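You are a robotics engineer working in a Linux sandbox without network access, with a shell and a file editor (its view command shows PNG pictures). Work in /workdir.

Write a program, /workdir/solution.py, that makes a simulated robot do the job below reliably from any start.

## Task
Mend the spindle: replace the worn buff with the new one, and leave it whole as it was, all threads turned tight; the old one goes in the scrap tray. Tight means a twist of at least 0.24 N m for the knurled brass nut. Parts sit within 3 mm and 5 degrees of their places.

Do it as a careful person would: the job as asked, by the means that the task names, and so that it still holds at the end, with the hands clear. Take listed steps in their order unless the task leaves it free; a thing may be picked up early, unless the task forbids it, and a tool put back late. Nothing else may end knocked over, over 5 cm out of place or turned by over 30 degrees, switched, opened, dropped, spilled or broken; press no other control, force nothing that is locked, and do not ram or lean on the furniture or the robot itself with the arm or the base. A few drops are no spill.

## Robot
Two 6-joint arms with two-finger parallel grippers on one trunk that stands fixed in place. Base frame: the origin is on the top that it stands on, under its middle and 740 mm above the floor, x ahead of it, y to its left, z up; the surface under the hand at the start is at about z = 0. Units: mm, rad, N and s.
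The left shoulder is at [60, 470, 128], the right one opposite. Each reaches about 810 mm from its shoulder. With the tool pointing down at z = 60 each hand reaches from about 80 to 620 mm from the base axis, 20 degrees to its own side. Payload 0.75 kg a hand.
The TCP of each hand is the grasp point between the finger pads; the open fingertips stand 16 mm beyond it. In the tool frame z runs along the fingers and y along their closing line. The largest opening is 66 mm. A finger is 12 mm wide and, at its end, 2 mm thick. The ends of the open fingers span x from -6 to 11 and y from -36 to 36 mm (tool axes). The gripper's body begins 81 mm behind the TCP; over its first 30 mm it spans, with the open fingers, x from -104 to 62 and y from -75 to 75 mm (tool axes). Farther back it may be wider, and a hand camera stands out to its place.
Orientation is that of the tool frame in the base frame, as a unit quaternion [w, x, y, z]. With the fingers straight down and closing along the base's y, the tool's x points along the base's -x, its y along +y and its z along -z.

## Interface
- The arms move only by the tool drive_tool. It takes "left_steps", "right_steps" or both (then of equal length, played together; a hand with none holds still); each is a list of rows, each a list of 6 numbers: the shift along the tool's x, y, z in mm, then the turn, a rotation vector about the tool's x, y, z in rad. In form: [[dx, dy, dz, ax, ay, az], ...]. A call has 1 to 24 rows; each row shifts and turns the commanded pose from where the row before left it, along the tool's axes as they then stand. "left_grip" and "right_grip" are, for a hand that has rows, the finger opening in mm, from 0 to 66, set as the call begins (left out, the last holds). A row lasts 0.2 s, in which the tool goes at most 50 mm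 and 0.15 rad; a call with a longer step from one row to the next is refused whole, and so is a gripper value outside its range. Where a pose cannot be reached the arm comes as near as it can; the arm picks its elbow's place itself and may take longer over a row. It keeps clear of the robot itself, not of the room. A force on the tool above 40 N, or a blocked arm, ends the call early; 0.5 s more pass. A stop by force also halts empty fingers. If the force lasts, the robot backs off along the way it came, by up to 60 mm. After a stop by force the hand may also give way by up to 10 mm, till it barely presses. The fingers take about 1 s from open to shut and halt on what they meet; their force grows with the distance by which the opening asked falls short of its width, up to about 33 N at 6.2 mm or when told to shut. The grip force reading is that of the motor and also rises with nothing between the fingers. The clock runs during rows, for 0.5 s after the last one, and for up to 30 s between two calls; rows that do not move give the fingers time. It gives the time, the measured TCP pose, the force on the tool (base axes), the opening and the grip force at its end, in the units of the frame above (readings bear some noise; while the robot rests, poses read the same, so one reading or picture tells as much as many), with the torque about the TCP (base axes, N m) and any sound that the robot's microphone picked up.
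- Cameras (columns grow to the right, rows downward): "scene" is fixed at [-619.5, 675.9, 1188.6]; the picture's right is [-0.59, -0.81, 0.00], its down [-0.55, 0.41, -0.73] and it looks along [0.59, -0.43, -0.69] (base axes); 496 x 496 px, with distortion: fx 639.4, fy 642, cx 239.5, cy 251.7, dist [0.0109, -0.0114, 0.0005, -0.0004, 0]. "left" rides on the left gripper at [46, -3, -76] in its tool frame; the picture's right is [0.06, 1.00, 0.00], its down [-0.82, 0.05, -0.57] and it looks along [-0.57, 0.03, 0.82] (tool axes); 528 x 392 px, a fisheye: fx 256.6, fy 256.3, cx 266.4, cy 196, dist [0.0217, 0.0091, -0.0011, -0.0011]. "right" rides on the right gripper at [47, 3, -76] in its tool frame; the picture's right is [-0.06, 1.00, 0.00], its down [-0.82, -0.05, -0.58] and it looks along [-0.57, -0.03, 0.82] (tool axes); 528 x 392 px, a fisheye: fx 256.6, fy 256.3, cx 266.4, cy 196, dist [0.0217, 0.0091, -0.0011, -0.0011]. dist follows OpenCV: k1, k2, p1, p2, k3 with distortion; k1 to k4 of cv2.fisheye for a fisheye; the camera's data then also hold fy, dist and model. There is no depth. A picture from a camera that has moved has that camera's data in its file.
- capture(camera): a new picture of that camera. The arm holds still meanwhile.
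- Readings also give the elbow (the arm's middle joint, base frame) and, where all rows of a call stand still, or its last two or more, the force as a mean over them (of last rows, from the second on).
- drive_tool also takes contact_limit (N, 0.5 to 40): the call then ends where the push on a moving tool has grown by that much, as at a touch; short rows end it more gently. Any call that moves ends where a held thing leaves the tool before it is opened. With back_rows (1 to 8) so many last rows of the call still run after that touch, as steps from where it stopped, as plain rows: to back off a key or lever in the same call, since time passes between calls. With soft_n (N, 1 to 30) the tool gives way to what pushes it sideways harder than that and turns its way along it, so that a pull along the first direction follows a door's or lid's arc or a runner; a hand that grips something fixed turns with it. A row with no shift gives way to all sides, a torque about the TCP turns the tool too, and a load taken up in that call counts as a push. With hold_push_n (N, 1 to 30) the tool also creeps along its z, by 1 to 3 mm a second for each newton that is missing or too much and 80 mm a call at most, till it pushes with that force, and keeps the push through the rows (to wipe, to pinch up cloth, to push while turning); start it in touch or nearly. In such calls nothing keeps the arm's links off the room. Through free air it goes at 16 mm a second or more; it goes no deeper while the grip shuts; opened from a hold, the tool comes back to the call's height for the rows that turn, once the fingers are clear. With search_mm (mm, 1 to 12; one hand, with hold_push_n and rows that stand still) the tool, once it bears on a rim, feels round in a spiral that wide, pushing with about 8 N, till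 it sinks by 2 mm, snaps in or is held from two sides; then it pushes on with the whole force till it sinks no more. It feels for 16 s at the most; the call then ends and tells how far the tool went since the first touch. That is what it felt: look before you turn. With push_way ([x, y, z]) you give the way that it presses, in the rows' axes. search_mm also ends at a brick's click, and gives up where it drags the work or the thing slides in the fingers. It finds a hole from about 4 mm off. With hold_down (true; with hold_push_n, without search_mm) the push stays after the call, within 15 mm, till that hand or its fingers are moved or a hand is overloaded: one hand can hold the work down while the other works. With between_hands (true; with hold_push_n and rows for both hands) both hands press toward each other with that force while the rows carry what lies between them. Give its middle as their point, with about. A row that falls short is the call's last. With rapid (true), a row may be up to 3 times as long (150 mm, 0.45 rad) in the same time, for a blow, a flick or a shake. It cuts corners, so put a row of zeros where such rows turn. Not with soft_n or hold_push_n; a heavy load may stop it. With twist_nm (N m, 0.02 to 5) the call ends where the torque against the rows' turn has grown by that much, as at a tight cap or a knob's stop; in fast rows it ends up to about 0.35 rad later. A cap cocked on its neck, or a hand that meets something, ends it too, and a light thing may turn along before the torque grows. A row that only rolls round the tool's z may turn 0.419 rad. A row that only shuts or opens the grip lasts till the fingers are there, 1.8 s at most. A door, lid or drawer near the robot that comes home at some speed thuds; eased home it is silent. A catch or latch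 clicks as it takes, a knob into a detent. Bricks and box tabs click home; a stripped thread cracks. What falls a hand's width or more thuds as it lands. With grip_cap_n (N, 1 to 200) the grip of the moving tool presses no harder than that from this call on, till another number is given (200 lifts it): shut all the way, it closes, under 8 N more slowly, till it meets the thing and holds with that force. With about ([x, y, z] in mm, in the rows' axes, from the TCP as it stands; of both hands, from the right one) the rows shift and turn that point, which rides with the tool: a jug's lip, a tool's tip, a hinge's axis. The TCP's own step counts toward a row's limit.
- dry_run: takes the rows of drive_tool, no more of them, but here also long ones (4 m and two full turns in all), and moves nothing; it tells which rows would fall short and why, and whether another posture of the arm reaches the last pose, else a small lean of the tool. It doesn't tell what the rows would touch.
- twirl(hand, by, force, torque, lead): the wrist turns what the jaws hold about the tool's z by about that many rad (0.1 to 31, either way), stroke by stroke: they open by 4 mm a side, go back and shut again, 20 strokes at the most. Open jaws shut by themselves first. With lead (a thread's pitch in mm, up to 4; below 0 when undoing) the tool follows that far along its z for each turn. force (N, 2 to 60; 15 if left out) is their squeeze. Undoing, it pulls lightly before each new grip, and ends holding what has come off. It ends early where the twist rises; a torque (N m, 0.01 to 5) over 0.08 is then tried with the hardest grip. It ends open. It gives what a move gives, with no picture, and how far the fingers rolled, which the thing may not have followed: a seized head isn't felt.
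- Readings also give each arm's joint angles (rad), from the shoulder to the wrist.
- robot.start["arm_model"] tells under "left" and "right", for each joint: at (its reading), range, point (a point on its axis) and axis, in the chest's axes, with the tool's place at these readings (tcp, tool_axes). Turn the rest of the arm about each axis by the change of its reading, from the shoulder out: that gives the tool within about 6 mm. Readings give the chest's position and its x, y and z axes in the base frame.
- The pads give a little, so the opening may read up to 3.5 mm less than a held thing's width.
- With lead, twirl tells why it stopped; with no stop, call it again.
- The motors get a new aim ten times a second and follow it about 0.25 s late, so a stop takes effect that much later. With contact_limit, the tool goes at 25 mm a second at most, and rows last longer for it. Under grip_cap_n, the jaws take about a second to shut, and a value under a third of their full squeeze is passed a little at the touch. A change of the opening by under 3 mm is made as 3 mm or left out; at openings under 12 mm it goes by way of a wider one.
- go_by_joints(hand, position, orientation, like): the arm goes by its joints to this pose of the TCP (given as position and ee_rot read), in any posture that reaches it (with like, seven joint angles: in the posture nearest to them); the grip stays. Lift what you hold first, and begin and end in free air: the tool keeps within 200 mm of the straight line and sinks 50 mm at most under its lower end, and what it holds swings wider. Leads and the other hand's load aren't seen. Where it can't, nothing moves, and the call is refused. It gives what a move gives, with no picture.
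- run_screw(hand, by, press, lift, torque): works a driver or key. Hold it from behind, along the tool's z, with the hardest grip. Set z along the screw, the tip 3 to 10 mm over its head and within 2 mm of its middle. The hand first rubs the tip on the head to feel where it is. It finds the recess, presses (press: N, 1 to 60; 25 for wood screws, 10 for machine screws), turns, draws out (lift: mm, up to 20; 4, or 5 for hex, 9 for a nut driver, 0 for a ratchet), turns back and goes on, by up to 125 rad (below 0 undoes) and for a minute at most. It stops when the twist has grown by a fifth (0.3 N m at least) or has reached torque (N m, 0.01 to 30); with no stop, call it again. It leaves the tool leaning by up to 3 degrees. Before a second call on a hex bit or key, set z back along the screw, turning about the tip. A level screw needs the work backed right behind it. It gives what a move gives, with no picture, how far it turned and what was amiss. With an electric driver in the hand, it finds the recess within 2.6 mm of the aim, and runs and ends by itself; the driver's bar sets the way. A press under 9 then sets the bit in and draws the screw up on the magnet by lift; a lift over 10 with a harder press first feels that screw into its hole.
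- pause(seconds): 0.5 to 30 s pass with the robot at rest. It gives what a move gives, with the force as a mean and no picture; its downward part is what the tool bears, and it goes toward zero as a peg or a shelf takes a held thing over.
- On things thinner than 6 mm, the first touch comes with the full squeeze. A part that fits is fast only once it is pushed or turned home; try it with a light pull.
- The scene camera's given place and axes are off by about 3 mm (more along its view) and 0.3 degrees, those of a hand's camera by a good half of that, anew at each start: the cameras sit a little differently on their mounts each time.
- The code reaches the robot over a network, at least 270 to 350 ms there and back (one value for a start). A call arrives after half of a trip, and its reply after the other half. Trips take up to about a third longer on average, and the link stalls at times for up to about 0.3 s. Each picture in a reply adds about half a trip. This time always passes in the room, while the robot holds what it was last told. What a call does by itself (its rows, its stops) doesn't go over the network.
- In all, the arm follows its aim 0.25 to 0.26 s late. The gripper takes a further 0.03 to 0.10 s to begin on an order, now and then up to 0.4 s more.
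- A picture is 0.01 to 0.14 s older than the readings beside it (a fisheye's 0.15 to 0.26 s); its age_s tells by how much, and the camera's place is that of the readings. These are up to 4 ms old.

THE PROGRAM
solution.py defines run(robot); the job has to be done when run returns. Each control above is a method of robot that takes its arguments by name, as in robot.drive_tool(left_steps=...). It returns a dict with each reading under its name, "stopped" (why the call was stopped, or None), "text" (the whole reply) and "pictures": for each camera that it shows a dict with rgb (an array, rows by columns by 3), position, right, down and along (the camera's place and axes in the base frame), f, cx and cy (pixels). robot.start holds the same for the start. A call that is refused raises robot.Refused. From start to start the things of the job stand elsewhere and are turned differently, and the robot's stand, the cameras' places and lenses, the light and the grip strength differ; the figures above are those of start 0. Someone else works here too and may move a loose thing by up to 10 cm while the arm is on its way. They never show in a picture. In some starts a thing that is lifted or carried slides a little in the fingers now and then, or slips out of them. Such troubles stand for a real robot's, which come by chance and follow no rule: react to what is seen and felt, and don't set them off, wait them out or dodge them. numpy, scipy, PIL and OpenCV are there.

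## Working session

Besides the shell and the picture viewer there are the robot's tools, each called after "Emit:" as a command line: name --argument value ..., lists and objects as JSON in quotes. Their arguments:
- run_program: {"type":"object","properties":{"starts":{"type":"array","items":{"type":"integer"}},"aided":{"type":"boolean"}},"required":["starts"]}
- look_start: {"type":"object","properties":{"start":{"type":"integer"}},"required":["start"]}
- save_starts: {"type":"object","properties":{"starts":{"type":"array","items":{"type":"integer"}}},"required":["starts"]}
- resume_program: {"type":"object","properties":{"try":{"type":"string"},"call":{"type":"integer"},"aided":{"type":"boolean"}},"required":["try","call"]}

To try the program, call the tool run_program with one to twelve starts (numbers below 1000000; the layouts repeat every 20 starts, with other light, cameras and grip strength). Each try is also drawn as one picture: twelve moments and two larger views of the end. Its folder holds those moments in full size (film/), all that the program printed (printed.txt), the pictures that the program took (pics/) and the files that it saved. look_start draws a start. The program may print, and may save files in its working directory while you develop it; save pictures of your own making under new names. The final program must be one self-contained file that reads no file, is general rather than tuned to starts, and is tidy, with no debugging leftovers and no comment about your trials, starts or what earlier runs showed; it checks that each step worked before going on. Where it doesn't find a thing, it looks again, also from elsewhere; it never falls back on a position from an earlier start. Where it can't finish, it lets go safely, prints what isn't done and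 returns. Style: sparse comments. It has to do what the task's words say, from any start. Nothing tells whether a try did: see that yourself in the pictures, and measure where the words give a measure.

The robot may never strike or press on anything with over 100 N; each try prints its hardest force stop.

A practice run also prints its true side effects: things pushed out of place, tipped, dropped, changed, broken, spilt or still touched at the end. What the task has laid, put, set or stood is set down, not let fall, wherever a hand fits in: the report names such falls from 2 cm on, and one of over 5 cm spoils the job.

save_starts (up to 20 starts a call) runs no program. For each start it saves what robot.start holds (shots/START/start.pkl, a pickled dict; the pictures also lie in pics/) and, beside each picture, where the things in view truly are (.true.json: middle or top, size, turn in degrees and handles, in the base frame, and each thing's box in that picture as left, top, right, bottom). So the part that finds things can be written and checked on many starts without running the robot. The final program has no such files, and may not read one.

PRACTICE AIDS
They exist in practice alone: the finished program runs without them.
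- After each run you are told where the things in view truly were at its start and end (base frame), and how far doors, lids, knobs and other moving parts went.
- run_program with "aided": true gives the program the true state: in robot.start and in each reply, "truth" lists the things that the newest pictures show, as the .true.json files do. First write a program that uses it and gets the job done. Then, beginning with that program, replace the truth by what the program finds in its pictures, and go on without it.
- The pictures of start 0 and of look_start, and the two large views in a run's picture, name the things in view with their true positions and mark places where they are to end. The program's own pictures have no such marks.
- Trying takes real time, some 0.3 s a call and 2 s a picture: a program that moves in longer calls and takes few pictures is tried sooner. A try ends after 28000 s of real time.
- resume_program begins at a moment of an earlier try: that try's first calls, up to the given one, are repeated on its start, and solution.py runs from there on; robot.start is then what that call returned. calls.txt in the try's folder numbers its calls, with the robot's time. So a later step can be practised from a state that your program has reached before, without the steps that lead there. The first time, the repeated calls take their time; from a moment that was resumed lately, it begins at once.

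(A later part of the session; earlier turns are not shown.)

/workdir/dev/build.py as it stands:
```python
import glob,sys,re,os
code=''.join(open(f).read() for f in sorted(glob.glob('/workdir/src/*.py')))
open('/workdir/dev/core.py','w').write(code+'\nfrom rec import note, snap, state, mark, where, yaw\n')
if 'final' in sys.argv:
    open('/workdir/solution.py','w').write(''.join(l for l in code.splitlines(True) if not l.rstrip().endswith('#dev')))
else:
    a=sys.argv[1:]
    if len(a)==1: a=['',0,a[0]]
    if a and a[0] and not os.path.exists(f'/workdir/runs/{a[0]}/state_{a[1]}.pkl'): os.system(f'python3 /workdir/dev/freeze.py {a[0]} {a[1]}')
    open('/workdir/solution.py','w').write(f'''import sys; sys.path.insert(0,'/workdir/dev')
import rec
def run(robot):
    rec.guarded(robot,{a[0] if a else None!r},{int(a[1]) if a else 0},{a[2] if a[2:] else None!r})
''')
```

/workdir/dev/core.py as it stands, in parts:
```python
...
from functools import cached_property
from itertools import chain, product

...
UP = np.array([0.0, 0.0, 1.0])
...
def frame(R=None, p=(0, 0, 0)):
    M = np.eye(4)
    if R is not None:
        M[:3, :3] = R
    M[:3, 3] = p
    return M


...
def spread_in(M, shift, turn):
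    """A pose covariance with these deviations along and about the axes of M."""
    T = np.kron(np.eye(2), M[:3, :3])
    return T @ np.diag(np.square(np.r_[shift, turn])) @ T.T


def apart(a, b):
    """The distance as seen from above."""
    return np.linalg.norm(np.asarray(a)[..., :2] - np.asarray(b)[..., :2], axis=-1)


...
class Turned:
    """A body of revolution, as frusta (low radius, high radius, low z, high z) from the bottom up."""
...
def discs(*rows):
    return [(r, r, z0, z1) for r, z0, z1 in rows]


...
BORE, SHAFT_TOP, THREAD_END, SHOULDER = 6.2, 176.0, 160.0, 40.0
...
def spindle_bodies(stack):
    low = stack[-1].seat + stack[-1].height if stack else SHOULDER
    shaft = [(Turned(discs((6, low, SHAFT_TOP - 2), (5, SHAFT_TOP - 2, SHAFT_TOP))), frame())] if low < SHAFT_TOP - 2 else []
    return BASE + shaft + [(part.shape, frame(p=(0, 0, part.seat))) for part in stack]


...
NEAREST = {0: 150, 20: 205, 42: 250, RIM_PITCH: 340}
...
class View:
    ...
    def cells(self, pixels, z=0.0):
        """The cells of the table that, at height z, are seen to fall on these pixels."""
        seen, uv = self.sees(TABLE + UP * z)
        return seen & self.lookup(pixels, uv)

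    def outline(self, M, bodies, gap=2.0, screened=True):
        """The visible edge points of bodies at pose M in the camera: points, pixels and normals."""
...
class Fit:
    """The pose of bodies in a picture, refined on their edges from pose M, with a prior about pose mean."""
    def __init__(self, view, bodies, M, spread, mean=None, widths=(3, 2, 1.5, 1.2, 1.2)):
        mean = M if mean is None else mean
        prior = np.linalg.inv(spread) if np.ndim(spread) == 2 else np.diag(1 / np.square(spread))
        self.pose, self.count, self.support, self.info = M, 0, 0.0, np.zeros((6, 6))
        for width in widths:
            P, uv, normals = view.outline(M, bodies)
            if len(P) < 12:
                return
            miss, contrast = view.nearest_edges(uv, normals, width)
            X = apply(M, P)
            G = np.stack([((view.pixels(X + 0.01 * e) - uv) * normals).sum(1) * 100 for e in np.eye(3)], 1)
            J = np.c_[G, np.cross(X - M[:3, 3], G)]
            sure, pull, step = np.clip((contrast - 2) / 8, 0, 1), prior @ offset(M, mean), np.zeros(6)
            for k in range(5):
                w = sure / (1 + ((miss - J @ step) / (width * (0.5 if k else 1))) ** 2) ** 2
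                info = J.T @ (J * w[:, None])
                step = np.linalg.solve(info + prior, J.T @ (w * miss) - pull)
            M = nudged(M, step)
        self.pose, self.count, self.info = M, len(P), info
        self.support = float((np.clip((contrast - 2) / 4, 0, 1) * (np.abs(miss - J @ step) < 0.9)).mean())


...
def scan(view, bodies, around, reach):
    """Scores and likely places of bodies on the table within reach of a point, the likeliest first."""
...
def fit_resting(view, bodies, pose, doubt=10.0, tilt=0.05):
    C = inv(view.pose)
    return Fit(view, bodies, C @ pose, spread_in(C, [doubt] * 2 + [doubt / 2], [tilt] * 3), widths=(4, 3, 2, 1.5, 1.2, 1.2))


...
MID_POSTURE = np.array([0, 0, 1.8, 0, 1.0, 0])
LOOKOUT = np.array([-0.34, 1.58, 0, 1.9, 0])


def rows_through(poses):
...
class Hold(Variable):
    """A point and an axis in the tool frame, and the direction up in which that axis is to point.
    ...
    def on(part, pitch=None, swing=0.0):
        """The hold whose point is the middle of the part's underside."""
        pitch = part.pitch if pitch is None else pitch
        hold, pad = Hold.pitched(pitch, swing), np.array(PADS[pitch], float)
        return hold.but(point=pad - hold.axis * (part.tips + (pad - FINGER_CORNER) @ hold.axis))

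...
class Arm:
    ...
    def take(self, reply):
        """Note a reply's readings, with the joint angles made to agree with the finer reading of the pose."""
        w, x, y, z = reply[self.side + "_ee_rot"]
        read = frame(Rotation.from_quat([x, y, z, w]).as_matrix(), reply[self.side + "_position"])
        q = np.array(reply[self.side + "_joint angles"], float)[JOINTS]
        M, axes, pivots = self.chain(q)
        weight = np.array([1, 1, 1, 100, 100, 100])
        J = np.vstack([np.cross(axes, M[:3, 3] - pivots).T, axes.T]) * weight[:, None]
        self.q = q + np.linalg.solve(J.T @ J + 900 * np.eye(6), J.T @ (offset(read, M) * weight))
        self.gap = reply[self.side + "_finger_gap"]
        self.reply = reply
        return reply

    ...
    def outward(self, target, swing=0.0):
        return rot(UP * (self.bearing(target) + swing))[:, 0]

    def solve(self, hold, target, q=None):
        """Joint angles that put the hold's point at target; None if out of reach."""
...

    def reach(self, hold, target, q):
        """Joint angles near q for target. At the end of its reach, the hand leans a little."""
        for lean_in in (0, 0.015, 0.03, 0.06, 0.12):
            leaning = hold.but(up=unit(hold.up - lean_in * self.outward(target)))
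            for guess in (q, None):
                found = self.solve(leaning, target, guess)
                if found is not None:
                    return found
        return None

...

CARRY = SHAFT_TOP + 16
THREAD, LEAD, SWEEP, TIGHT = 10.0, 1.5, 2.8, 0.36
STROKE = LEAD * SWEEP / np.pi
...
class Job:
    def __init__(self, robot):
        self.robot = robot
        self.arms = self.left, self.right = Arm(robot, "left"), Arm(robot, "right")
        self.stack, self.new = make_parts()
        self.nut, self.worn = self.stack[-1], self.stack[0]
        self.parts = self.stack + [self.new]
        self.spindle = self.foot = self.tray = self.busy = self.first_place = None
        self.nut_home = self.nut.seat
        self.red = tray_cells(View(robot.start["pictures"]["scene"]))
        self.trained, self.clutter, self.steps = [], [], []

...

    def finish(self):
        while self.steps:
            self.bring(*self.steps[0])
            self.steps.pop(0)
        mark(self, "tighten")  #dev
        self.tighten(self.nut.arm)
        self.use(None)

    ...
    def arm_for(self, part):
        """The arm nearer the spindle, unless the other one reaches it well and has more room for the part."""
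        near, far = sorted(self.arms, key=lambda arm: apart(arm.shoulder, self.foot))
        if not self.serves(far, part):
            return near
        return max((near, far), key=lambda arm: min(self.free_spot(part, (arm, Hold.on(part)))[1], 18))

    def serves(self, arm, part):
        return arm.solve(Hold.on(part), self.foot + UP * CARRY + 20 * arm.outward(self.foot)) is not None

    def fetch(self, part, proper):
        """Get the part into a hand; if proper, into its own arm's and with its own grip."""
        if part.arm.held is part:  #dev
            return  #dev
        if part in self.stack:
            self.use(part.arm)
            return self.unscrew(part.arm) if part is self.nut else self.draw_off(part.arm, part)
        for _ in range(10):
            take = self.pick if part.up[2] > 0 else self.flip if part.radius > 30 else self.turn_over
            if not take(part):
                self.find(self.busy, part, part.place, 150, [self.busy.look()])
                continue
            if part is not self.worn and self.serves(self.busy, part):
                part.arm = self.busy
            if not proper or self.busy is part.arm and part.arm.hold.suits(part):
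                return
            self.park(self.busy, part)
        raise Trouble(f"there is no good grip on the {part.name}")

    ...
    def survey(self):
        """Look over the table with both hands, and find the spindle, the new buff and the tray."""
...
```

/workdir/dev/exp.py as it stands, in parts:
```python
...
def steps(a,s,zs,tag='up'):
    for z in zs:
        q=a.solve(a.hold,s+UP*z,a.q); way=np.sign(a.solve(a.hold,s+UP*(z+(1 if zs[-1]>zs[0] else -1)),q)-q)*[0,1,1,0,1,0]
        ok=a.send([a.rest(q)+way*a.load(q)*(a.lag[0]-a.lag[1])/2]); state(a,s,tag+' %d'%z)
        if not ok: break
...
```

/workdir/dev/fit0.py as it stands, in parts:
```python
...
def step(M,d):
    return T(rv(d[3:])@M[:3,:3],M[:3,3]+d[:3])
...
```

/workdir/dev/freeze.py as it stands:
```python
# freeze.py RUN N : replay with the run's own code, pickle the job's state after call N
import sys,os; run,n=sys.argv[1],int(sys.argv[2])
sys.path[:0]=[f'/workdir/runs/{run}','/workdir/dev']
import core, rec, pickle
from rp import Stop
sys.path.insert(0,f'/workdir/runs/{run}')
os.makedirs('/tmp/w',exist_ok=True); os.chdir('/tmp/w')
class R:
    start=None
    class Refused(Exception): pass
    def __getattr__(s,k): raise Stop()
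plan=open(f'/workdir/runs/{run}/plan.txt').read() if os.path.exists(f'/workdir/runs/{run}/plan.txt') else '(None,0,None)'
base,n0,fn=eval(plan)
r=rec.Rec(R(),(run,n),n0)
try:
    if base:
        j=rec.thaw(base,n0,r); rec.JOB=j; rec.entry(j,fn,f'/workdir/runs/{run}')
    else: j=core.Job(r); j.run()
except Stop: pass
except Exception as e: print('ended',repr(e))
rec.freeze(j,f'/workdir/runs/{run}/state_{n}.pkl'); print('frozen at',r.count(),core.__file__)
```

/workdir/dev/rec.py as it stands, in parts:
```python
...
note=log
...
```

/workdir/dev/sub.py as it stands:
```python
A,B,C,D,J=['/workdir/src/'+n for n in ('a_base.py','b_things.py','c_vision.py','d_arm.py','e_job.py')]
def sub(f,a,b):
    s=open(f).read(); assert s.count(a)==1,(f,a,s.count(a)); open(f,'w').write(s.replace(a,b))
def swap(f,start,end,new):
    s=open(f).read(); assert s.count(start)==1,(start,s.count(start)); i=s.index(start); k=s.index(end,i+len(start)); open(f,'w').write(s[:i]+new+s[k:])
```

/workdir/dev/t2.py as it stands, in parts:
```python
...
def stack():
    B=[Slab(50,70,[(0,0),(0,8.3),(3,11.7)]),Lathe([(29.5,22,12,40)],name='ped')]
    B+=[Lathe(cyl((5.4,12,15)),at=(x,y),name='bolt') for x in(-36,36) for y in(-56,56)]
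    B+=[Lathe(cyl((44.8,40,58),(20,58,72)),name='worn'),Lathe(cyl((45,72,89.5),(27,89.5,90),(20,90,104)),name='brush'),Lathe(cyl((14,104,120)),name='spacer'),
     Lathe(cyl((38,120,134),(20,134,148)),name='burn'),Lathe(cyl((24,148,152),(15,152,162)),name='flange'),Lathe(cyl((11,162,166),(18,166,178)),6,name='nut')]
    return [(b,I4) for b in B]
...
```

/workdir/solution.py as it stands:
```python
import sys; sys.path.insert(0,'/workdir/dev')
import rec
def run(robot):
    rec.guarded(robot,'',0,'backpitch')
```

```bash
cd /workdir; python3 dev/build.py final; cat > dev/lint.py <<'EOF'
import ast,re,builtins,collections
src=open('/workdir/solution.py').read(); t=ast.parse(src)
words=collections.Counter(re.findall(r'\w+',re.sub(r'""".*?"""|#.*','',src)))
for n in ast.walk(t):
    if isinstance(n,(ast.FunctionDef,ast.ClassDef)) and words[n.name]<2 and not n.name.startswith('__'): print('unused def',n.name)
loads=collections.Counter(n.id for n in ast.walk(t) if isinstance(n,ast.Name) and isinstance(n.ctx,ast.Load))
top=set()
for n in t.body:
    if isinstance(n,ast.Assign):
        for x in ast.walk(n):
            if isinstance(x,ast.Name) and isinstance(x.ctx,ast.Store):
                top.add(x.id)
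                if not loads[x.id]: print('unused const',x.id)
    elif isinstance(n,(ast.Import,ast.ImportFrom)):
        for a in n.names:
            k=a.asname or a.name; top.add(k)
            if not loads[k]: print('unused import',k)
    elif isinstance(n,(ast.FunctionDef,ast.ClassDef)): top.add(n.name)
for f in ast.walk(t):
    if isinstance(f,ast.FunctionDef):
        st={x.id for x in ast.walk(f) if isinstance(x,ast.Name) and isinstance(x.ctx,ast.Store)}|{a.arg for x in ast.walk(f) if isinstance(x,ast.arguments) for a in x.args+x.kwonlyargs+[y for y in (x.vararg,x.kwarg) if y]}|{x.name for x in ast.walk(f) if isinstance(x,ast.ExceptHandler) and x.name}
        ld={x.id for x in ast.walk(f) if isinstance(x,ast.Name) and isinstance(x.ctx,ast.Load)}
        for v in st-ld-{'_','self'}: print('unused local',f.name,v)
        for v in ld-st-top-set(dir(builtins)): print('undefined',f.name,v)
at_s={x.attr for x in ast.walk(t) if isinstance(x,ast.Attribute) and isinstance(x.ctx,ast.Store)}
at_l={x.attr for x in ast.walk(t) if isinstance(x,ast.Attribute) and isinstance(x.ctx,ast.Load)}
print('attrs never read',at_s-at_l)
L=src.splitlines(); print(len(L),'lines; longest',sorted(((len(l),i+1) for i,l in enumerate(L)),reverse=True)[:12]); print([l for l in L if '#' in l])
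EOF
python3 dev/lint.py
```

```text
unused import product
unused local camera_mount uv
unused local hides eye
unused local edges eye
unused local hides eye
attrs never read {'reply'}
1811 lines; longest [(127, 633), (126, 1143), (125, 1810), (125, 290), (124, 562), (123, 1341), (122, 1756), (121, 597), (121, 358), (120, 1388), (120, 775), (120, 671)]
['# ---------------------------------------------------------------- geometry', '# ---------------------------------------------------------------- shapes', '# ---------------------------------------------------------------- the spindle, its parts and the hand', '# Colours against the table top: ranges of the logarithms of brightness, red share and blue share.', '# One finger in the tool frame, with y counted outward from the end of its pad.', "# Where on the pads a part's axis should pass, for each pitch of the hand, and how near the shoulder that pitch works.", '# ---------------------------------------------------------------- pictures', '# ---------------------------------------------------------------- arms', "# What the readings may be off by: the stand, the plate's turn, joint zeros, joint scales, the hand's seat.", '# ---------------------------------------------------------------- the job', '    # ------------------------------------------------------------ finding things', '    # ------------------------------------------------------------ room on the table', '    # ------------------------------------------------------------ getting about', '    # ------------------------------------------------------------ on the table', '        # The far rim meets the table first, and the near one follows the lower finger down.', '    # ------------------------------------------------------------ on the shaft', '            #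 A touch that comes early shows how far the pictures are off along the line of sight.', '    # ------------------------------------------------------------ the nut', '    # ------------------------------------------------------------ giving up']
```

```bash
cd /workdir; for n in 633 1143 290 562 1341 1756 597 358; do sed -n "${n}p" solution.py; done; tail -12 solution.py
```

```text
    cover = np.max([cv2.filter2D(red, -1, outline / outline.sum(), borderType=cv2.BORDER_CONSTANT) for outline in outlines], 0)
                fits = [fit_resting(view, bodies, frame(p=p), 15, 0.075) for _, p in scan(view, bodies, [250, 0, 0], 250)[:3]]
    shaft = [(Turned(discs((6, low, SHAFT_TOP - 2), (5, SHAFT_TOP - 2, SHAFT_TOP))), frame())] if low < SHAFT_TOP - 2 else []
    return Fit(view, bodies, C @ pose, spread_in(C, [doubt] * 2 + [doubt / 2], [tilt] * 3), widths=(4, 3, 2, 1.5, 1.2, 1.2))
            if all(arm.solve(hold, cells[k] + UP * CARRY + 20 * arm.outward(cells[k])) is not None for arm, hold in hands):
        """Start the nut in a light grip, run it down, slowly near its seat, and turn on till it twice holds the twist."""
        if inside + fit.support > 1.18 and inside > 0.28 and (outside < 0.12 or fit.support > 0.75 and part.radius > 30):
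        ridges = np.array([cv2.GaussianBlur(np.tanh(np.maximum(g[k] - g[k - 4], 0) / 6), (0, 0), 1.0) for k in range(8)])
            arm.slide(20)
            self.use(None)


def run(robot):
    job = Job(robot)
    try:
        job.run()
    except (Trouble, robot.Refused) as trouble:
        print(f"Stopped: {trouble}.")
        print("Not done:", ", ".join([f"{step.__name__} the {part.name}" for step, part in job.steps] + ["tighten the nut"]))
        job.withdraw()
```

```bash
cd /workdir; cat > dev/e2.py <<'EOF'
import sys; sys.path.insert(0,'dev')
from sub import *
sub(A,"from itertools import chain, product","from itertools import chain")
sub(C,"    P, uv, normals = view.outline(M, bodies)\n    shifts = np.stack(np.meshgrid(np.arange(-4","    P, _, normals = view.outline(M, bodies)\n    shifts = np.stack(np.meshgrid(np.arange(-4")
sub(D,"        self.reply = reply\n","        self.reply = reply  #dev\n")
sub(C,"    cover = np.max([cv2.filter2D(red, -1, outline / outline.sum(), borderType=cv2.BORDER_CONSTANT) for outline in outlines], 0)",
      "    cover = np.max([cv2.filter2D(red, -1, o / o.sum(), borderType=cv2.BORDER_CONSTANT) for o in outlines], 0)")
sub(J,"                fits = [fit_resting(view, bodies, frame(p=p), 15, 0.075) for _, p in scan(view, bodies, [250, 0, 0], 250)[:3]]",
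      "                places = scan(view, bodies, [250, 0, 0], 250)[:3]\n                fits = [fit_resting(view, bodies, frame(p=place), 15, 0.075) for _, place in places]")
sub(B,"""    low = stack[-1].seat + stack[-1].height if stack else SHOULDER
    shaft = [(Turned(discs((6, low, SHAFT_TOP - 2), (5, SHAFT_TOP - 2, SHAFT_TOP))), frame())] if low < SHAFT_TOP - 2 else []
""","""    low, neck = stack[-1].seat + stack[-1].height if stack else SHOULDER, SHAFT_TOP - 2
    shaft = [(Turned(discs((6, low, neck), (5, neck, SHAFT_TOP))), frame())] if low < neck else []
""")
sub(C,"    return Fit(view, bodies, C @ pose, spread_in(C, [doubt] * 2 + [doubt / 2], [tilt] * 3), widths=(4, 3, 2, 1.5, 1.2, 1.2))",
      "    spread = spread_in(C, (doubt, doubt, doubt / 2), [tilt] * 3)\n    return Fit(view, bodies, C @ pose, spread, widths=(4, 3, 2, 1.5, 1.2, 1.2))")
sub(J,"            if all(arm.solve(hold, cells[k] + UP * CARRY + 20 * arm.outward(cells[k])) is not None for arm, hold in hands):",
      "            if all(arm.serves(hold, cells[k]) for arm, hold in hands):")
sub(J,"""    def serves(self, arm, part):
        return arm.solve(Hold.on(part), self.foot + UP * CARRY + 20 * arm.outward(self.foot)) is not None

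""","")
sub(J,"if not self.serves(far, part):","if not far.serves(Hold.on(part), self.foot):")
sub(J,"if part is not self.worn and self.serves(self.busy, part):","if part is not self.worn and self.busy.serves(Hold.on(part), self.foot):")
sub(D,"    def reach(self, hold, target, q):",'''    def serves(self, hold, place):
        """Whether the hand can carry a part to above a place, with reach to spare."""
        return self.solve(hold, place + UP * CARRY + 20 * self.outward(place)) is not None

    def reach(self, hold, target, q):''')
sub(J,"CARRY = SHAFT_TOP + 16\n","")
sub(D,"LOOKOUT = np.array([-0.34, 1.58, 0, 1.9, 0])\n","LOOKOUT = np.array([-0.34, 1.58, 0, 1.9, 0])\nCARRY = SHAFT_TOP + 16\n")
sub(J,'"""Start the nut in a light grip, run it down, slowly near its seat, and turn on till it twice holds the twist."""',
      '"""Start the nut in a light grip, run it down, slowly at the end, and turn till it twice holds the twist."""')
sub(C,"        if inside + fit.support > 1.18 and inside > 0.28 and (outside < 0.12 or fit.support > 0.75 and part.radius > 30):",
      "        alone = outside < 0.12 or fit.support > 0.75 and part.radius > 30\n        if alone and inside > 0.28 and inside + fit.support > 1.18:")
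sub(C,"        ridges = np.array([cv2.GaussianBlur(np.tanh(np.maximum(g[k] - g[k - 4], 0) / 6), (0, 0), 1.0) for k in range(8)])",
      "        ridges = [np.tanh(np.maximum(g[k] - g[k - 4], 0) / 6) for k in range(8)]\n        ridges = np.array([cv2.GaussianBlur(ridge, (0, 0), 1.0) for ridge in ridges])")
swap(J,"        self.trained, self.clutter, self.steps = [], [], []","    def finish(self):",'''        self.trained, self.clutter = [], []
        self.new.arm, self.worn.arm = self.arms
        self.steps = [(Job.park, part) for part in self.stack[:0:-1]] + [(Job.scrap, self.worn)]
        self.steps += [(Job.mount, part) for part in [self.new] + self.stack[1:]]

    def run(self):
        self.survey()
        if apart(self.new.place, self.left.shoulder) < NEAREST[self.new.pitch]:
            self.steps.insert(0, (Job.park, self.new))
        self.finish()

''')
sub(J,'''    except (Trouble, robot.Refused) as trouble:
        note("FAILED"''','''    except Exception as trouble:
        note("FAILED"''')
sub(J,'''        print(f"Stopped: {trouble}.")
        print("Not done:", ", ".join([f"{step.__name__} the {part.name}" for step, part in job.steps] + ["tighten the nut"]))
''','''        left = [f"{step.__name__} the {part.name}" for step, part in job.steps] + ["tighten the nut"]
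        print(f"Stopped: {trouble}. Not done: {', '.join(left)}.")
''')
EOF
python3 dev/e2.py && python3 dev/build.py final && python3 dev/lint.py | cut -c1-300; sed -n '/^class Job/,/def bring/p' solution.py; grep -n "reply\b" solution.py | head -20
```

```text
unused local hides eye
unused local edges eye
unused local hides eye
attrs never read set()
1814 lines; longest [(120, 1391), (120, 778), (120, 675), (119, 1685), (119, 1660), (119, 1310), (119, 766), (119, 606), (118, 1506), (118, 1363), (118, 1026), (118, 635)]
['# ---------------------------------------------------------------- geometry', '# ---------------------------------------------------------------- shapes', '# ---------------------------------------------------------------- the spindle, its parts and the hand', '# Colours against the table top: ran
class Job:
    def __init__(self, robot):
        self.robot = robot
        self.arms = self.left, self.right = Arm(robot, "left"), Arm(robot, "right")
        self.stack, self.new = make_parts()
        self.nut, self.worn = self.stack[-1], self.stack[0]
        self.parts = self.stack + [self.new]
        self.spindle = self.foot = self.tray = self.busy = self.first_place = None
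        self.nut_home = self.nut.seat
        self.red = tray_cells(View(robot.start["pictures"]["scene"]))
        self.trained, self.clutter = [], []
        self.new.arm, self.worn.arm = self.arms
        self.steps = [(Job.park, part) for part in self.stack[:0:-1]] + [(Job.scrap, self.worn)]
        self.steps += [(Job.mount, part) for part in [self.new] + self.stack[1:]]

    def run(self):
        self.survey()
        if apart(self.new.place, self.left.shoulder) < NEAREST[self.new.pitch]:
            self.steps.insert(0, (Job.park, self.new))
        self.finish()

    def finish(self):
        while self.steps:
            self.bring(*self.steps[0])
            self.steps.pop(0)
        self.tighten(self.nut.arm)
        self.use(None)

    def bring(self, deliver, part):
745:    def take(self, reply):
746:        """Note a reply's readings, with the joint angles made to agree with the finer reading of the pose."""
747:        w, x, y, z = reply[self.side + "_ee_rot"]
748:        read = frame(Rotation.from_quat([x, y, z, w]).as_matrix(), reply[self.side + "_position"])
749:        q = np.array(reply[self.side + "_joint angles"], float)[JOINTS]
754:        self.gap = reply[self.side + "_finger_gap"]
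755:        return reply
806:            reply = self.call("drive_tool", **{self.side + "_steps": rows[k:k + 24]}, **options)
807:            if reply["stopped"] or "out of reach" in reply["text"]:
809:                self.stop = reply["stopped"] or "out of reach"
```

```bash
cd /workdir; rm -rf src_041; cp -r src src_041; md5sum solution.py
```

```text
acd534488c5d6076c607c9f2d352e1e2  solution.py
```

Emit:
run_program --starts '[300,301,302,303,304,305,306,307,308,309,310,311]'

```text
start 300: the program ran to its end; ended at 928 s after 451 calls; force stops 0; side effects: none; picture: runs/041_start300/film.png
truly, at the start (base frame, mm): buff middle [104.0, 108.0, 16.0], turned -61.0 degrees; round horsehair brush middle [260.0, 0.0, 88.0], turned -90.0 degrees; felt burnisher middle [260.0, 0.0, 134.0], turned -90.0 degrees; clamping flange middle [260.0, 0.0, 155.0], turned -90.0 degrees; knurled brass nut middle [260.0, 0.0, 170.0], turned -90.0 degrees; worn buff middle [260.0, 0.0, 56.0], turned -90.0 degrees; scrap tray top [270.0, -330.0, 4.0], turned -90.0 degrees; leaflet middle [445.0, 340.0, 133.0], turned -86.0 degrees; scrap tray middle [270.0, -330.0, 18.0], turned -90.0 degrees
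truly, at the end (base frame, mm): buff middle [260.0, 0.0, 56.0], turned -46.0 degrees; round horsehair brush middle [260.0, 0.0, 88.0], turned -90.0 degrees; spindle spacer middle [260.0, 0.0, 112.0], turned -91.0 degrees; felt burnisher middle [260.0, 0.0, 134.0], turned -90.0 degrees; clamping flange middle [260.0, 0.0, 155.0], turned -91.0 degrees; knurled brass nut middle [260.0, 0.0, 170.0], turned 171.0 degrees; worn buff middle [272.0, -329.0, 20.0], turned -123.0 degrees; scrap tray top [270.0, -330.0, 4.0], turned -90.0 degrees; leaflet middle [445.0, 340.0, 133.0], turned -86.0 degrees; scrap tray middle [270.0, -330.0, 18.0], turned -90.0 degrees

start 301: the program ran to its end; ended at 988 s after 488 calls; force stops 0; side effects: none; picture: runs/041_start301/film.png
truly, at the start (base frame, mm): buff middle [123.0, 247.0, 16.0], turned -32.0 degrees; round horsehair brush middle [260.0, 0.0, 88.0], turned -90.0 degrees; felt burnisher middle [260.0, 0.0, 134.0], turned -90.0 degrees; clamping flange middle [260.0, 0.0, 155.0], turned -90.0 degrees; knurled brass nut middle [260.0, 0.0, 170.0], turned -90.0 degrees; worn buff middle [260.0, 0.0, 56.0], turned -90.0 degrees; scrap tray top [270.0, -330.0, 4.0], turned -90.0 degrees; scrap tray middle [270.0, -330.0, 18.0], turned -90.0 degrees; leaflet middle [518.0, 300.0, 133.0], turned -106.0 degrees
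truly, at the end (base frame, mm): buff middle [260.0, 0.0, 56.0], turned -30.0 degrees; round horsehair brush middle [260.0, 0.0, 88.0], turned -88.0 degrees; felt burnisher middle [260.0, 0.0, 134.0], turned -88.0 degrees; clamping flange middle [260.0, 0.0, 155.0], turned -88.0 degrees; knurled brass nut middle [260.0, 0.0, 170.0], turned 131.0 degrees; worn buff middle [274.0, -331.0, 20.0], turned -125.0 degrees; scrap tray top [270.0, -330.0, 4.0], turned -90.0 degrees; scrap tray middle [270.0, -330.0, 18.0], turned -90.0 degrees; leaflet middle [518.0, 300.0, 133.0], turned -106.0 degrees

start 302: the program ran to its end; ended at 1036 s after 508 calls; force stops 0; side effects: none; picture: runs/041_start302/film.png
truly, at the start (base frame, mm): buff middle [248.0, 324.0, 16.0], turned -81.0 degrees; round horsehair brush middle [210.0, 50.0, 88.0], turned -90.0 degrees; felt burnisher middle [210.0, 50.0, 134.0], turned -90.0 degrees; clamping flange middle [210.0, 50.0, 155.0], turned -90.0 degrees; knurled brass nut middle [210.0, 50.0, 170.0], turned -90.0 degrees; worn buff middle [210.0, 50.0, 56.0], turned -90.0 degrees; scrap tray top [220.0, -280.0, 4.0], turned -90.0 degrees; leaflet middle [503.0, 218.0, 133.0], turned -105.0 degrees; scrap tray middle [220.0, -280.0, 18.0], turned -90.0 degrees
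truly, at the end (base frame, mm): buff middle [210.0, 50.0, 56.0], turned -94.0 degrees; round horsehair brush middle [210.0, 50.0, 88.0], turned -91.0 degrees; felt burnisher middle [210.0, 50.0, 134.0], turned -95.0 degrees; clamping flange middle [210.0, 50.0, 155.0], turned -94.0 degrees; knurled brass nut middle [210.0, 50.0, 170.0], turned 176.0 degrees; worn buff middle [212.0, -269.0, 20.0], turned -109.0 degrees; scrap tray top [220.0, -280.0, 4.0], turned -90.0 degrees; scrap tray middle [220.0, -280.0, 18.0], turned -90.0 degrees; leaflet middle [503.0, 218.0, 133.0], turned -105.0 degrees

start 303: the program ran to its end; ended at 1047 s after 511 calls; force stops 0; side effects: none; picture: runs/041_start303/film.png
truly, at the start (base frame, mm): buff middle [171.0, 326.0, 16.0], turned -114.0 degrees; round horsehair brush middle [260.0, 100.0, 88.0], turned -90.0 degrees; felt burnisher middle [260.0, 100.0, 134.0], turned -90.0 degrees; clamping flange middle [260.0, 100.0, 155.0], turned -90.0 degrees; knurled brass nut middle [260.0, 100.0, 170.0], turned -90.0 degrees; worn buff middle [260.0, 100.0, 56.0], turned -90.0 degrees; scrap tray top [270.0, -230.0, 4.0], turned -90.0 degrees; leaflet middle [452.0, 461.0, 133.0], turned -105.0 degrees; scrap tray middle [270.0, -230.0, 18.0], turned -90.0 degrees
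truly, at the end (base frame, mm): buff middle [260.0, 100.0, 56.0], turned -129.0 degrees; round horsehair brush middle [260.0, 100.0, 88.0], turned -83.0 degrees; felt burnisher middle [260.0, 100.0, 134.0], turned -85.0 degrees; clamping flange middle [260.0, 100.0, 155.0], turned -85.0 degrees; knurled brass nut middle [260.0, 100.0, 170.0], turned 144.0 degrees; worn buff middle [281.0, -231.0, 20.0], turned -112.0 degrees; scrap tray top [272.0, -230.0, 4.0], turned -90.0 degrees; leaflet middle [452.0, 461.0, 133.0], turned -105.0 degrees; scrap tray middle [272.0, -230.0, 18.0], turned -90.0 degrees
the new buff slipped away

start 304: the program ran to its end; ended at 885 s after 429 calls; force stops 0; side effects: none; picture: runs/041_start304/film.png
truly, at the start (base frame, mm): buff middle [175.0, 236.0, 16.0], turned 46.0 degrees; round horsehair brush middle [310.0, 100.0, 88.0], turned -90.0 degrees; felt burnisher middle [310.0, 100.0, 134.0], turned -90.0 degrees; clamping flange middle [310.0, 100.0, 155.0], turned -90.0 degrees; knurled brass nut middle [310.0, 100.0, 170.0], turned -90.0 degrees; worn buff middle [310.0, 100.0, 56.0], turned -90.0 degrees; scrap tray top [320.0, -230.0, 4.0], turned -90.0 degrees; scrap tray middle [320.0, -230.0, 18.0], turned -90.0 degrees; leaflet middle [488.0, 500.0, 133.0], turned -95.0 degrees
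truly, at the end (base frame, mm): buff middle [310.0, 100.0, 56.0], turned 55.0 degrees; round horsehair brush middle [310.0, 100.0, 88.0], turned -79.0 degrees; felt burnisher middle [310.0, 100.0, 134.0], turned -79.0 degrees; clamping flange middle [310.0, 100.0, 155.0], turned -80.0 degrees; knurled brass nut middle [310.0, 100.0, 170.0], turned 89.0 degrees; worn buff middle [326.0, -233.0, 20.0], turned -113.0 degrees; scrap tray top [320.0, -230.0, 4.0], turned -90.0 degrees; leaflet middle [488.0, 500.0, 133.0], turned -95.0 degrees; scrap tray middle [320.0, -230.0, 18.0], turned -90.0 degrees

start 305: the program ran to its end; ended at 906 s after 443 calls; force stops 0; side effects: none; picture: runs/041_start305/film.png
truly, at the start (base frame, mm): buff middle [204.0, 346.0, 16.0], turned -75.0 degrees; round horsehair brush middle [210.0, 50.0, 88.0], turned -90.0 degrees; felt burnisher middle [210.0, 50.0, 134.0], turned -90.0 degrees; clamping flange middle [210.0, 50.0, 155.0], turned -90.0 degrees; knurled brass nut middle [210.0, 50.0, 170.0], turned -90.0 degrees; worn buff middle [210.0, 50.0, 56.0], turned -90.0 degrees; scrap tray top [220.0, -280.0, 4.0], turned -90.0 degrees; leaflet middle [431.0, 445.0, 133.0], turned -79.0 degrees; scrap tray middle [220.0, -280.0, 18.0], turned -90.0 degrees
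truly, at the end (base frame, mm): buff middle [210.0, 50.0, 56.0], turned -103.0 degrees; round horsehair brush middle [210.0, 50.0, 88.0], turned -91.0 degrees; felt burnisher middle [210.0, 50.0, 134.0], turned -93.0 degrees; clamping flange middle [210.0, 50.0, 155.0], turned -93.0 degrees; knurled brass nut middle [210.0, 50.0, 170.0], turned 174.0 degrees; worn buff middle [227.0, -281.0, 20.0], turned -115.0 degrees; scrap tray top [220.0, -280.0, 4.0], turned -90.0 degrees; leaflet middle [431.0, 445.0, 133.0], turned -79.0 degrees; scrap tray middle [220.0, -280.0, 18.0], turned -90.0 degrees

start 306: the program ran to its end; ended at 882 s after 420 calls; force stops 0; side effects: none; picture: runs/041_start306/film.png
truly, at the start (base frame, mm): buff middle [154.0, 94.0, 16.0], turned -57.0 degrees; round horsehair brush middle [310.0, 50.0, 88.0], turned -90.0 degrees; felt burnisher middle [310.0, 50.0, 134.0], turned -90.0 degrees; clamping flange middle [310.0, 50.0, 155.0], turned -90.0 degrees; knurled brass nut middle [310.0, 50.0, 170.0], turned -90.0 degrees; worn buff middle [310.0, 50.0, 56.0], turned -90.0 degrees; scrap tray top [320.0, -280.0, 4.0], turned -90.0 degrees; scrap tray middle [320.0, -280.0, 18.0], turned -90.0 degrees; leaflet middle [489.0, 301.0, 133.0], turned -92.0 degrees
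truly, at the end (base frame, mm): buff middle [310.0, 50.0, 56.0], turned -40.0 degrees; round horsehair brush middle [310.0, 50.0, 88.0], turned -81.0 degrees; felt burnisher middle [310.0, 50.0, 134.0], turned -82.0 degrees; clamping flange middle [310.0, 50.0, 155.0], turned -81.0 degrees; knurled brass nut middle [310.0, 50.0, 170.0], turned 97.0 degrees; worn buff middle [329.0, -278.0, 20.0], turned -119.0 degrees; scrap tray top [321.0, -280.0, 4.0], turned -90.0 degrees; leaflet middle [489.0, 301.0, 133.0], turned -92.0 degrees; scrap tray middle [321.0, -280.0, 18.0], turned -90.0 degrees

start 307: the program ran to its end; ended at 927 s after 448 calls; force stops 0; side effects: none; picture: runs/041_start307/film.png
truly, at the start (base frame, mm): buff middle [335.0, 142.0, 16.0], turned -19.0 degrees; round horsehair brush middle [310.0, 0.0, 88.0], turned -90.0 degrees; felt burnisher middle [310.0, 0.0, 134.0], turned -90.0 degrees; clamping flange middle [310.0, 0.0, 155.0], turned -90.0 degrees; knurled brass nut middle [310.0, 0.0, 170.0], turned -90.0 degrees; worn buff middle [310.0, 0.0, 56.0], turned -90.0 degrees; scrap tray top [320.0, -330.0, 4.0], turned -90.0 degrees; scrap tray middle [320.0, -330.0, 18.0], turned -90.0 degrees; leaflet middle [555.0, 266.0, 133.0], turned -78.0 degrees
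truly, at the end (base frame, mm): buff middle [310.0, 0.0, 56.0], turned -34.0 degrees; round horsehair brush middle [310.0, 0.0, 88.0], turned -82.0 degrees; felt burnisher middle [310.0, 0.0, 134.0], turned -84.0 degrees; clamping flange middle [310.0, 0.0, 155.0], turned -83.0 degrees; knurled brass nut middle [310.0, 0.0, 170.0], turned 171.0 degrees; worn buff middle [324.0, -329.0, 20.0], turned -124.0 degrees; scrap tray top [320.0, -330.0, 4.0], turned -90.0 degrees; scrap tray middle [320.0, -330.0, 18.0], turned -90.0 degrees; leaflet middle [555.0, 266.0, 133.0], turned -78.0 degrees

start 308: the program ran to its end; ended at 1020 s after 483 calls; force stops 0; side effects: none; picture: runs/041_start308/film.png
truly, at the start (base frame, mm): buff middle [202.0, 342.0, 16.0], turned -151.0 degrees; round horsehair brush middle [160.0, 150.0, 88.0], turned -90.0 degrees; felt burnisher middle [160.0, 150.0, 134.0], turned -90.0 degrees; clamping flange middle [160.0, 150.0, 155.0], turned -90.0 degrees; knurled brass nut middle [160.0, 150.0, 170.0], turned -90.0 degrees; worn buff middle [160.0, 150.0, 56.0], turned -90.0 degrees; scrap tray top [170.0, -180.0, 4.0], turned -90.0 degrees; leaflet middle [439.0, 477.0, 133.0], turned -79.0 degrees; scrap tray middle [170.0, -180.0, 18.0], turned -90.0 degrees
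truly, at the end (base frame, mm): buff middle [160.0, 150.0, 56.0], turned 176.0 degrees; round horsehair brush middle [160.0, 150.0, 88.0], turned -97.0 degrees; spindle spacer middle [160.0, 150.0, 112.0], turned -96.0 degrees; felt burnisher middle [160.0, 150.0, 134.0], turned -97.0 degrees; clamping flange middle [160.0, 150.0, 155.0], turned -98.0 degrees; knurled brass nut middle [160.0, 150.0, 170.0], turned 171.0 degrees; worn buff middle [180.0, -179.0, 20.0], turned -102.0 degrees; scrap tray top [170.0, -180.0, 4.0], turned -90.0 degrees; leaflet middle [439.0, 477.0, 133.0], turned -79.0 degrees; scrap tray middle [170.0, -180.0, 18.0], turned -90.0 degrees
the new buff slipped away

start 309: the program ran to its end; ended at 966 s after 461 calls; force stops 0; side effects: none; picture: runs/041_start309/film.png
truly, at the start (base frame, mm): buff middle [150.0, 192.0, 16.0], turned -58.0 degrees; round horsehair brush middle [160.0, 50.0, 88.0], turned -90.0 degrees; felt burnisher middle [160.0, 50.0, 134.0], turned -90.0 degrees; clamping flange middle [160.0, 50.0, 155.0], turned -90.0 degrees; knurled brass nut middle [160.0, 50.0, 170.0], turned -90.0 degrees; worn buff middle [160.0, 50.0, 56.0], turned -90.0 degrees; scrap tray top [170.0, -280.0, 4.0], turned -90.0 degrees; leaflet middle [443.0, 231.0, 133.0], turned -98.0 degrees; scrap tray middle [170.0, -280.0, 18.0], turned -90.0 degrees
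truly, at the end (base frame, mm): buff middle [160.0, 50.0, 56.0], turned -60.0 degrees; round horsehair brush middle [160.0, 50.0, 88.0], turned -79.0 degrees; felt burnisher middle [160.0, 50.0, 134.0], turned -84.0 degrees; clamping flange middle [160.0, 50.0, 155.0], turned -100.0 degrees; knurled brass nut middle [160.0, 50.0, 170.0], turned 167.0 degrees; worn buff middle [177.0, -278.0, 20.0], turned -106.0 degrees; scrap tray top [170.0, -280.0, 4.0], turned -90.0 degrees; leaflet middle [443.0, 231.0, 133.0], turned -98.0 degrees; scrap tray middle [170.0, -280.0, 18.0], turned -90.0 degrees
the worn buff slipped away
the nut slipped away

start 310: the program ran to its end; ended at 959 s after 466 calls; force stops 0; side effects: none; picture: runs/041_start310/film.png
truly, at the start (base frame, mm): buff middle [313.0, 266.0, 16.0], turned 67.0 degrees; round horsehair brush middle [310.0, 0.0, 88.0], turned -90.0 degrees; felt burnisher middle [310.0, 0.0, 134.0], turned -90.0 degrees; clamping flange middle [310.0, 0.0, 155.0], turned -90.0 degrees; knurled brass nut middle [310.0, 0.0, 170.0], turned -90.0 degrees; worn buff middle [310.0, 0.0, 56.0], turned -90.0 degrees; scrap tray top [320.0, -330.0, 4.0], turned -90.0 degrees; scrap tray middle [320.0, -330.0, 18.0], turned -90.0 degrees; leaflet middle [571.0, 333.0, 133.0], turned -105.0 degrees
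truly, at the end (base frame, mm): buff middle [310.0, 0.0, 56.0], turned 52.0 degrees; round horsehair brush middle [310.0, 0.0, 88.0], turned -80.0 degrees; felt burnisher middle [310.0, 0.0, 134.0], turned -82.0 degrees; clamping flange middle [310.0, 0.0, 155.0], turned -82.0 degrees; knurled brass nut middle [310.0, 0.0, 170.0], turned 125.0 degrees; worn buff middle [319.0, -333.0, 20.0], turned -126.0 degrees; scrap tray top [320.0, -330.0, 4.0], turned -90.0 degrees; scrap tray middle [320.0, -330.0, 18.0], turned -90.0 degrees; leaflet middle [571.0, 333.0, 133.0], turned -105.0 degrees
the new buff slipped away

start 311: the program ran to its end; ended at 917 s after 459 calls; force stops 0; side effects: none; picture: runs/041_start311/film.png
truly, at the start (base frame, mm): buff middle [157.0, 118.0, 16.0], turned 70.0 degrees; round horsehair brush middle [310.0, 50.0, 88.0], turned -90.0 degrees; felt burnisher middle [310.0, 50.0, 134.0], turned -90.0 degrees; clamping flange middle [310.0, 50.0, 155.0], turned -90.0 degrees; knurled brass nut middle [310.0, 50.0, 170.0], turned -90.0 degrees; worn buff middle [310.0, 50.0, 56.0], turned -90.0 degrees; scrap tray top [320.0, -280.0, 4.0], turned -90.0 degrees; scrap tray middle [320.0, -280.0, 18.0], turned -90.0 degrees; leaflet middle [562.0, 315.0, 133.0], turned -98.0 degrees
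truly, at the end (base frame, mm): buff middle [310.0, 50.0, 56.0], turned 97.0 degrees; round horsehair brush middle [310.0, 50.0, 88.0], turned -83.0 degrees; felt burnisher middle [310.0, 50.0, 134.0], turned -83.0 degrees; clamping flange middle [310.0, 50.0, 155.0], turned -83.0 degrees; knurled brass nut middle [310.0, 50.0, 170.0], turned 125.0 degrees; worn buff middle [316.0, -281.0, 20.0], turned -117.0 degrees; scrap tray top [320.0, -280.0, 4.0], turned -90.0 degrees; scrap tray middle [320.0, -280.0, 18.0], turned -90.0 degrees; leaflet middle [562.0, 315.0, 133.0], turned -98.0 degrees
```

View /workdir/runs/041_start309/film.png

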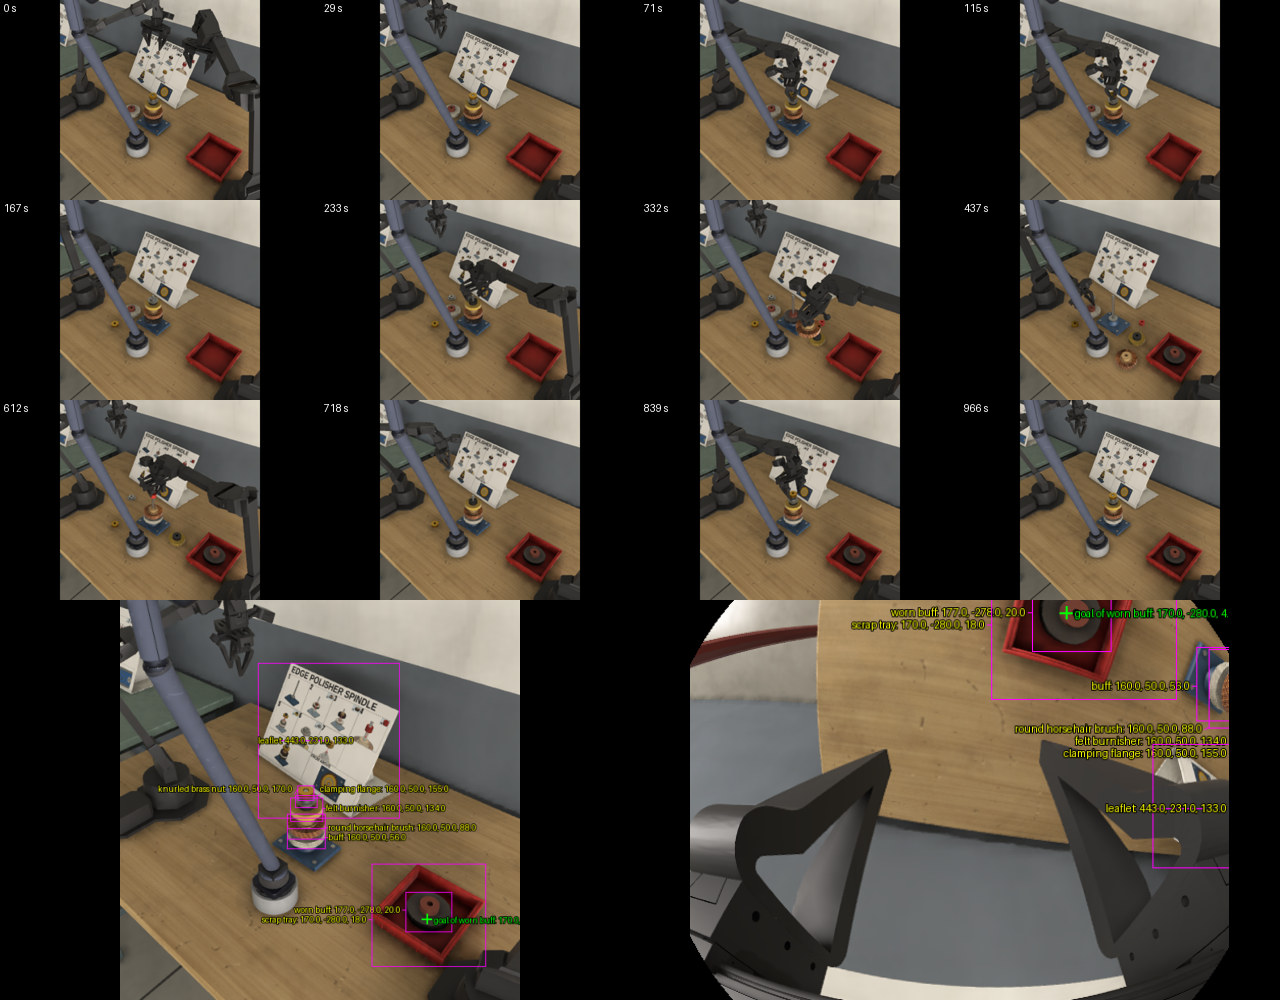

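```bash
cd /workdir; ls runs/041_start309 runs/041_start309/film; tail -22 runs/041_start309/calls.txt | cut -c1-220; cat runs/041_start3*/printed.txt
```

```text
runs/041_start309:
calls.txt
film
film.png
pics
printed.txt
solution.py

runs/041_start309/film:
00_0s.png
01_29s.png
02_71s.png
03_115s.png
04_167s.png
05_233s.png
06_332s.png
07_437s.png
08_612s.png
09_718s.png
10_839s.png
11_966s.png
440 920.0 s drive_tool
441 920.4 s capture
442 922.4 s drive_tool
443 924.3 s drive_tool
444 925.8 s drive_tool
445 932.4 s drive_tool
446 936.0 s drive_tool
447 937.1 s go_by_joints
448 940.6 s drive_tool
449 940.9 s capture
450 942.6 s drive_tool
451 948.1 s drive_tool
452 949.2 s go_by_joints
453 950.9 s drive_tool
454 951.2 s capture
455 952.9 s drive_tool
456 954.4 s drive_tool
457 955.5 s go_by_joints
458 958.2 s drive_tool
459 958.7 s capture
460 961.0 s drive_tool
461 966.1 s drive_tool
the new buff slipped away
the new buff slipped away
the worn buff slipped away
the nut slipped away
the new buff slipped away
```

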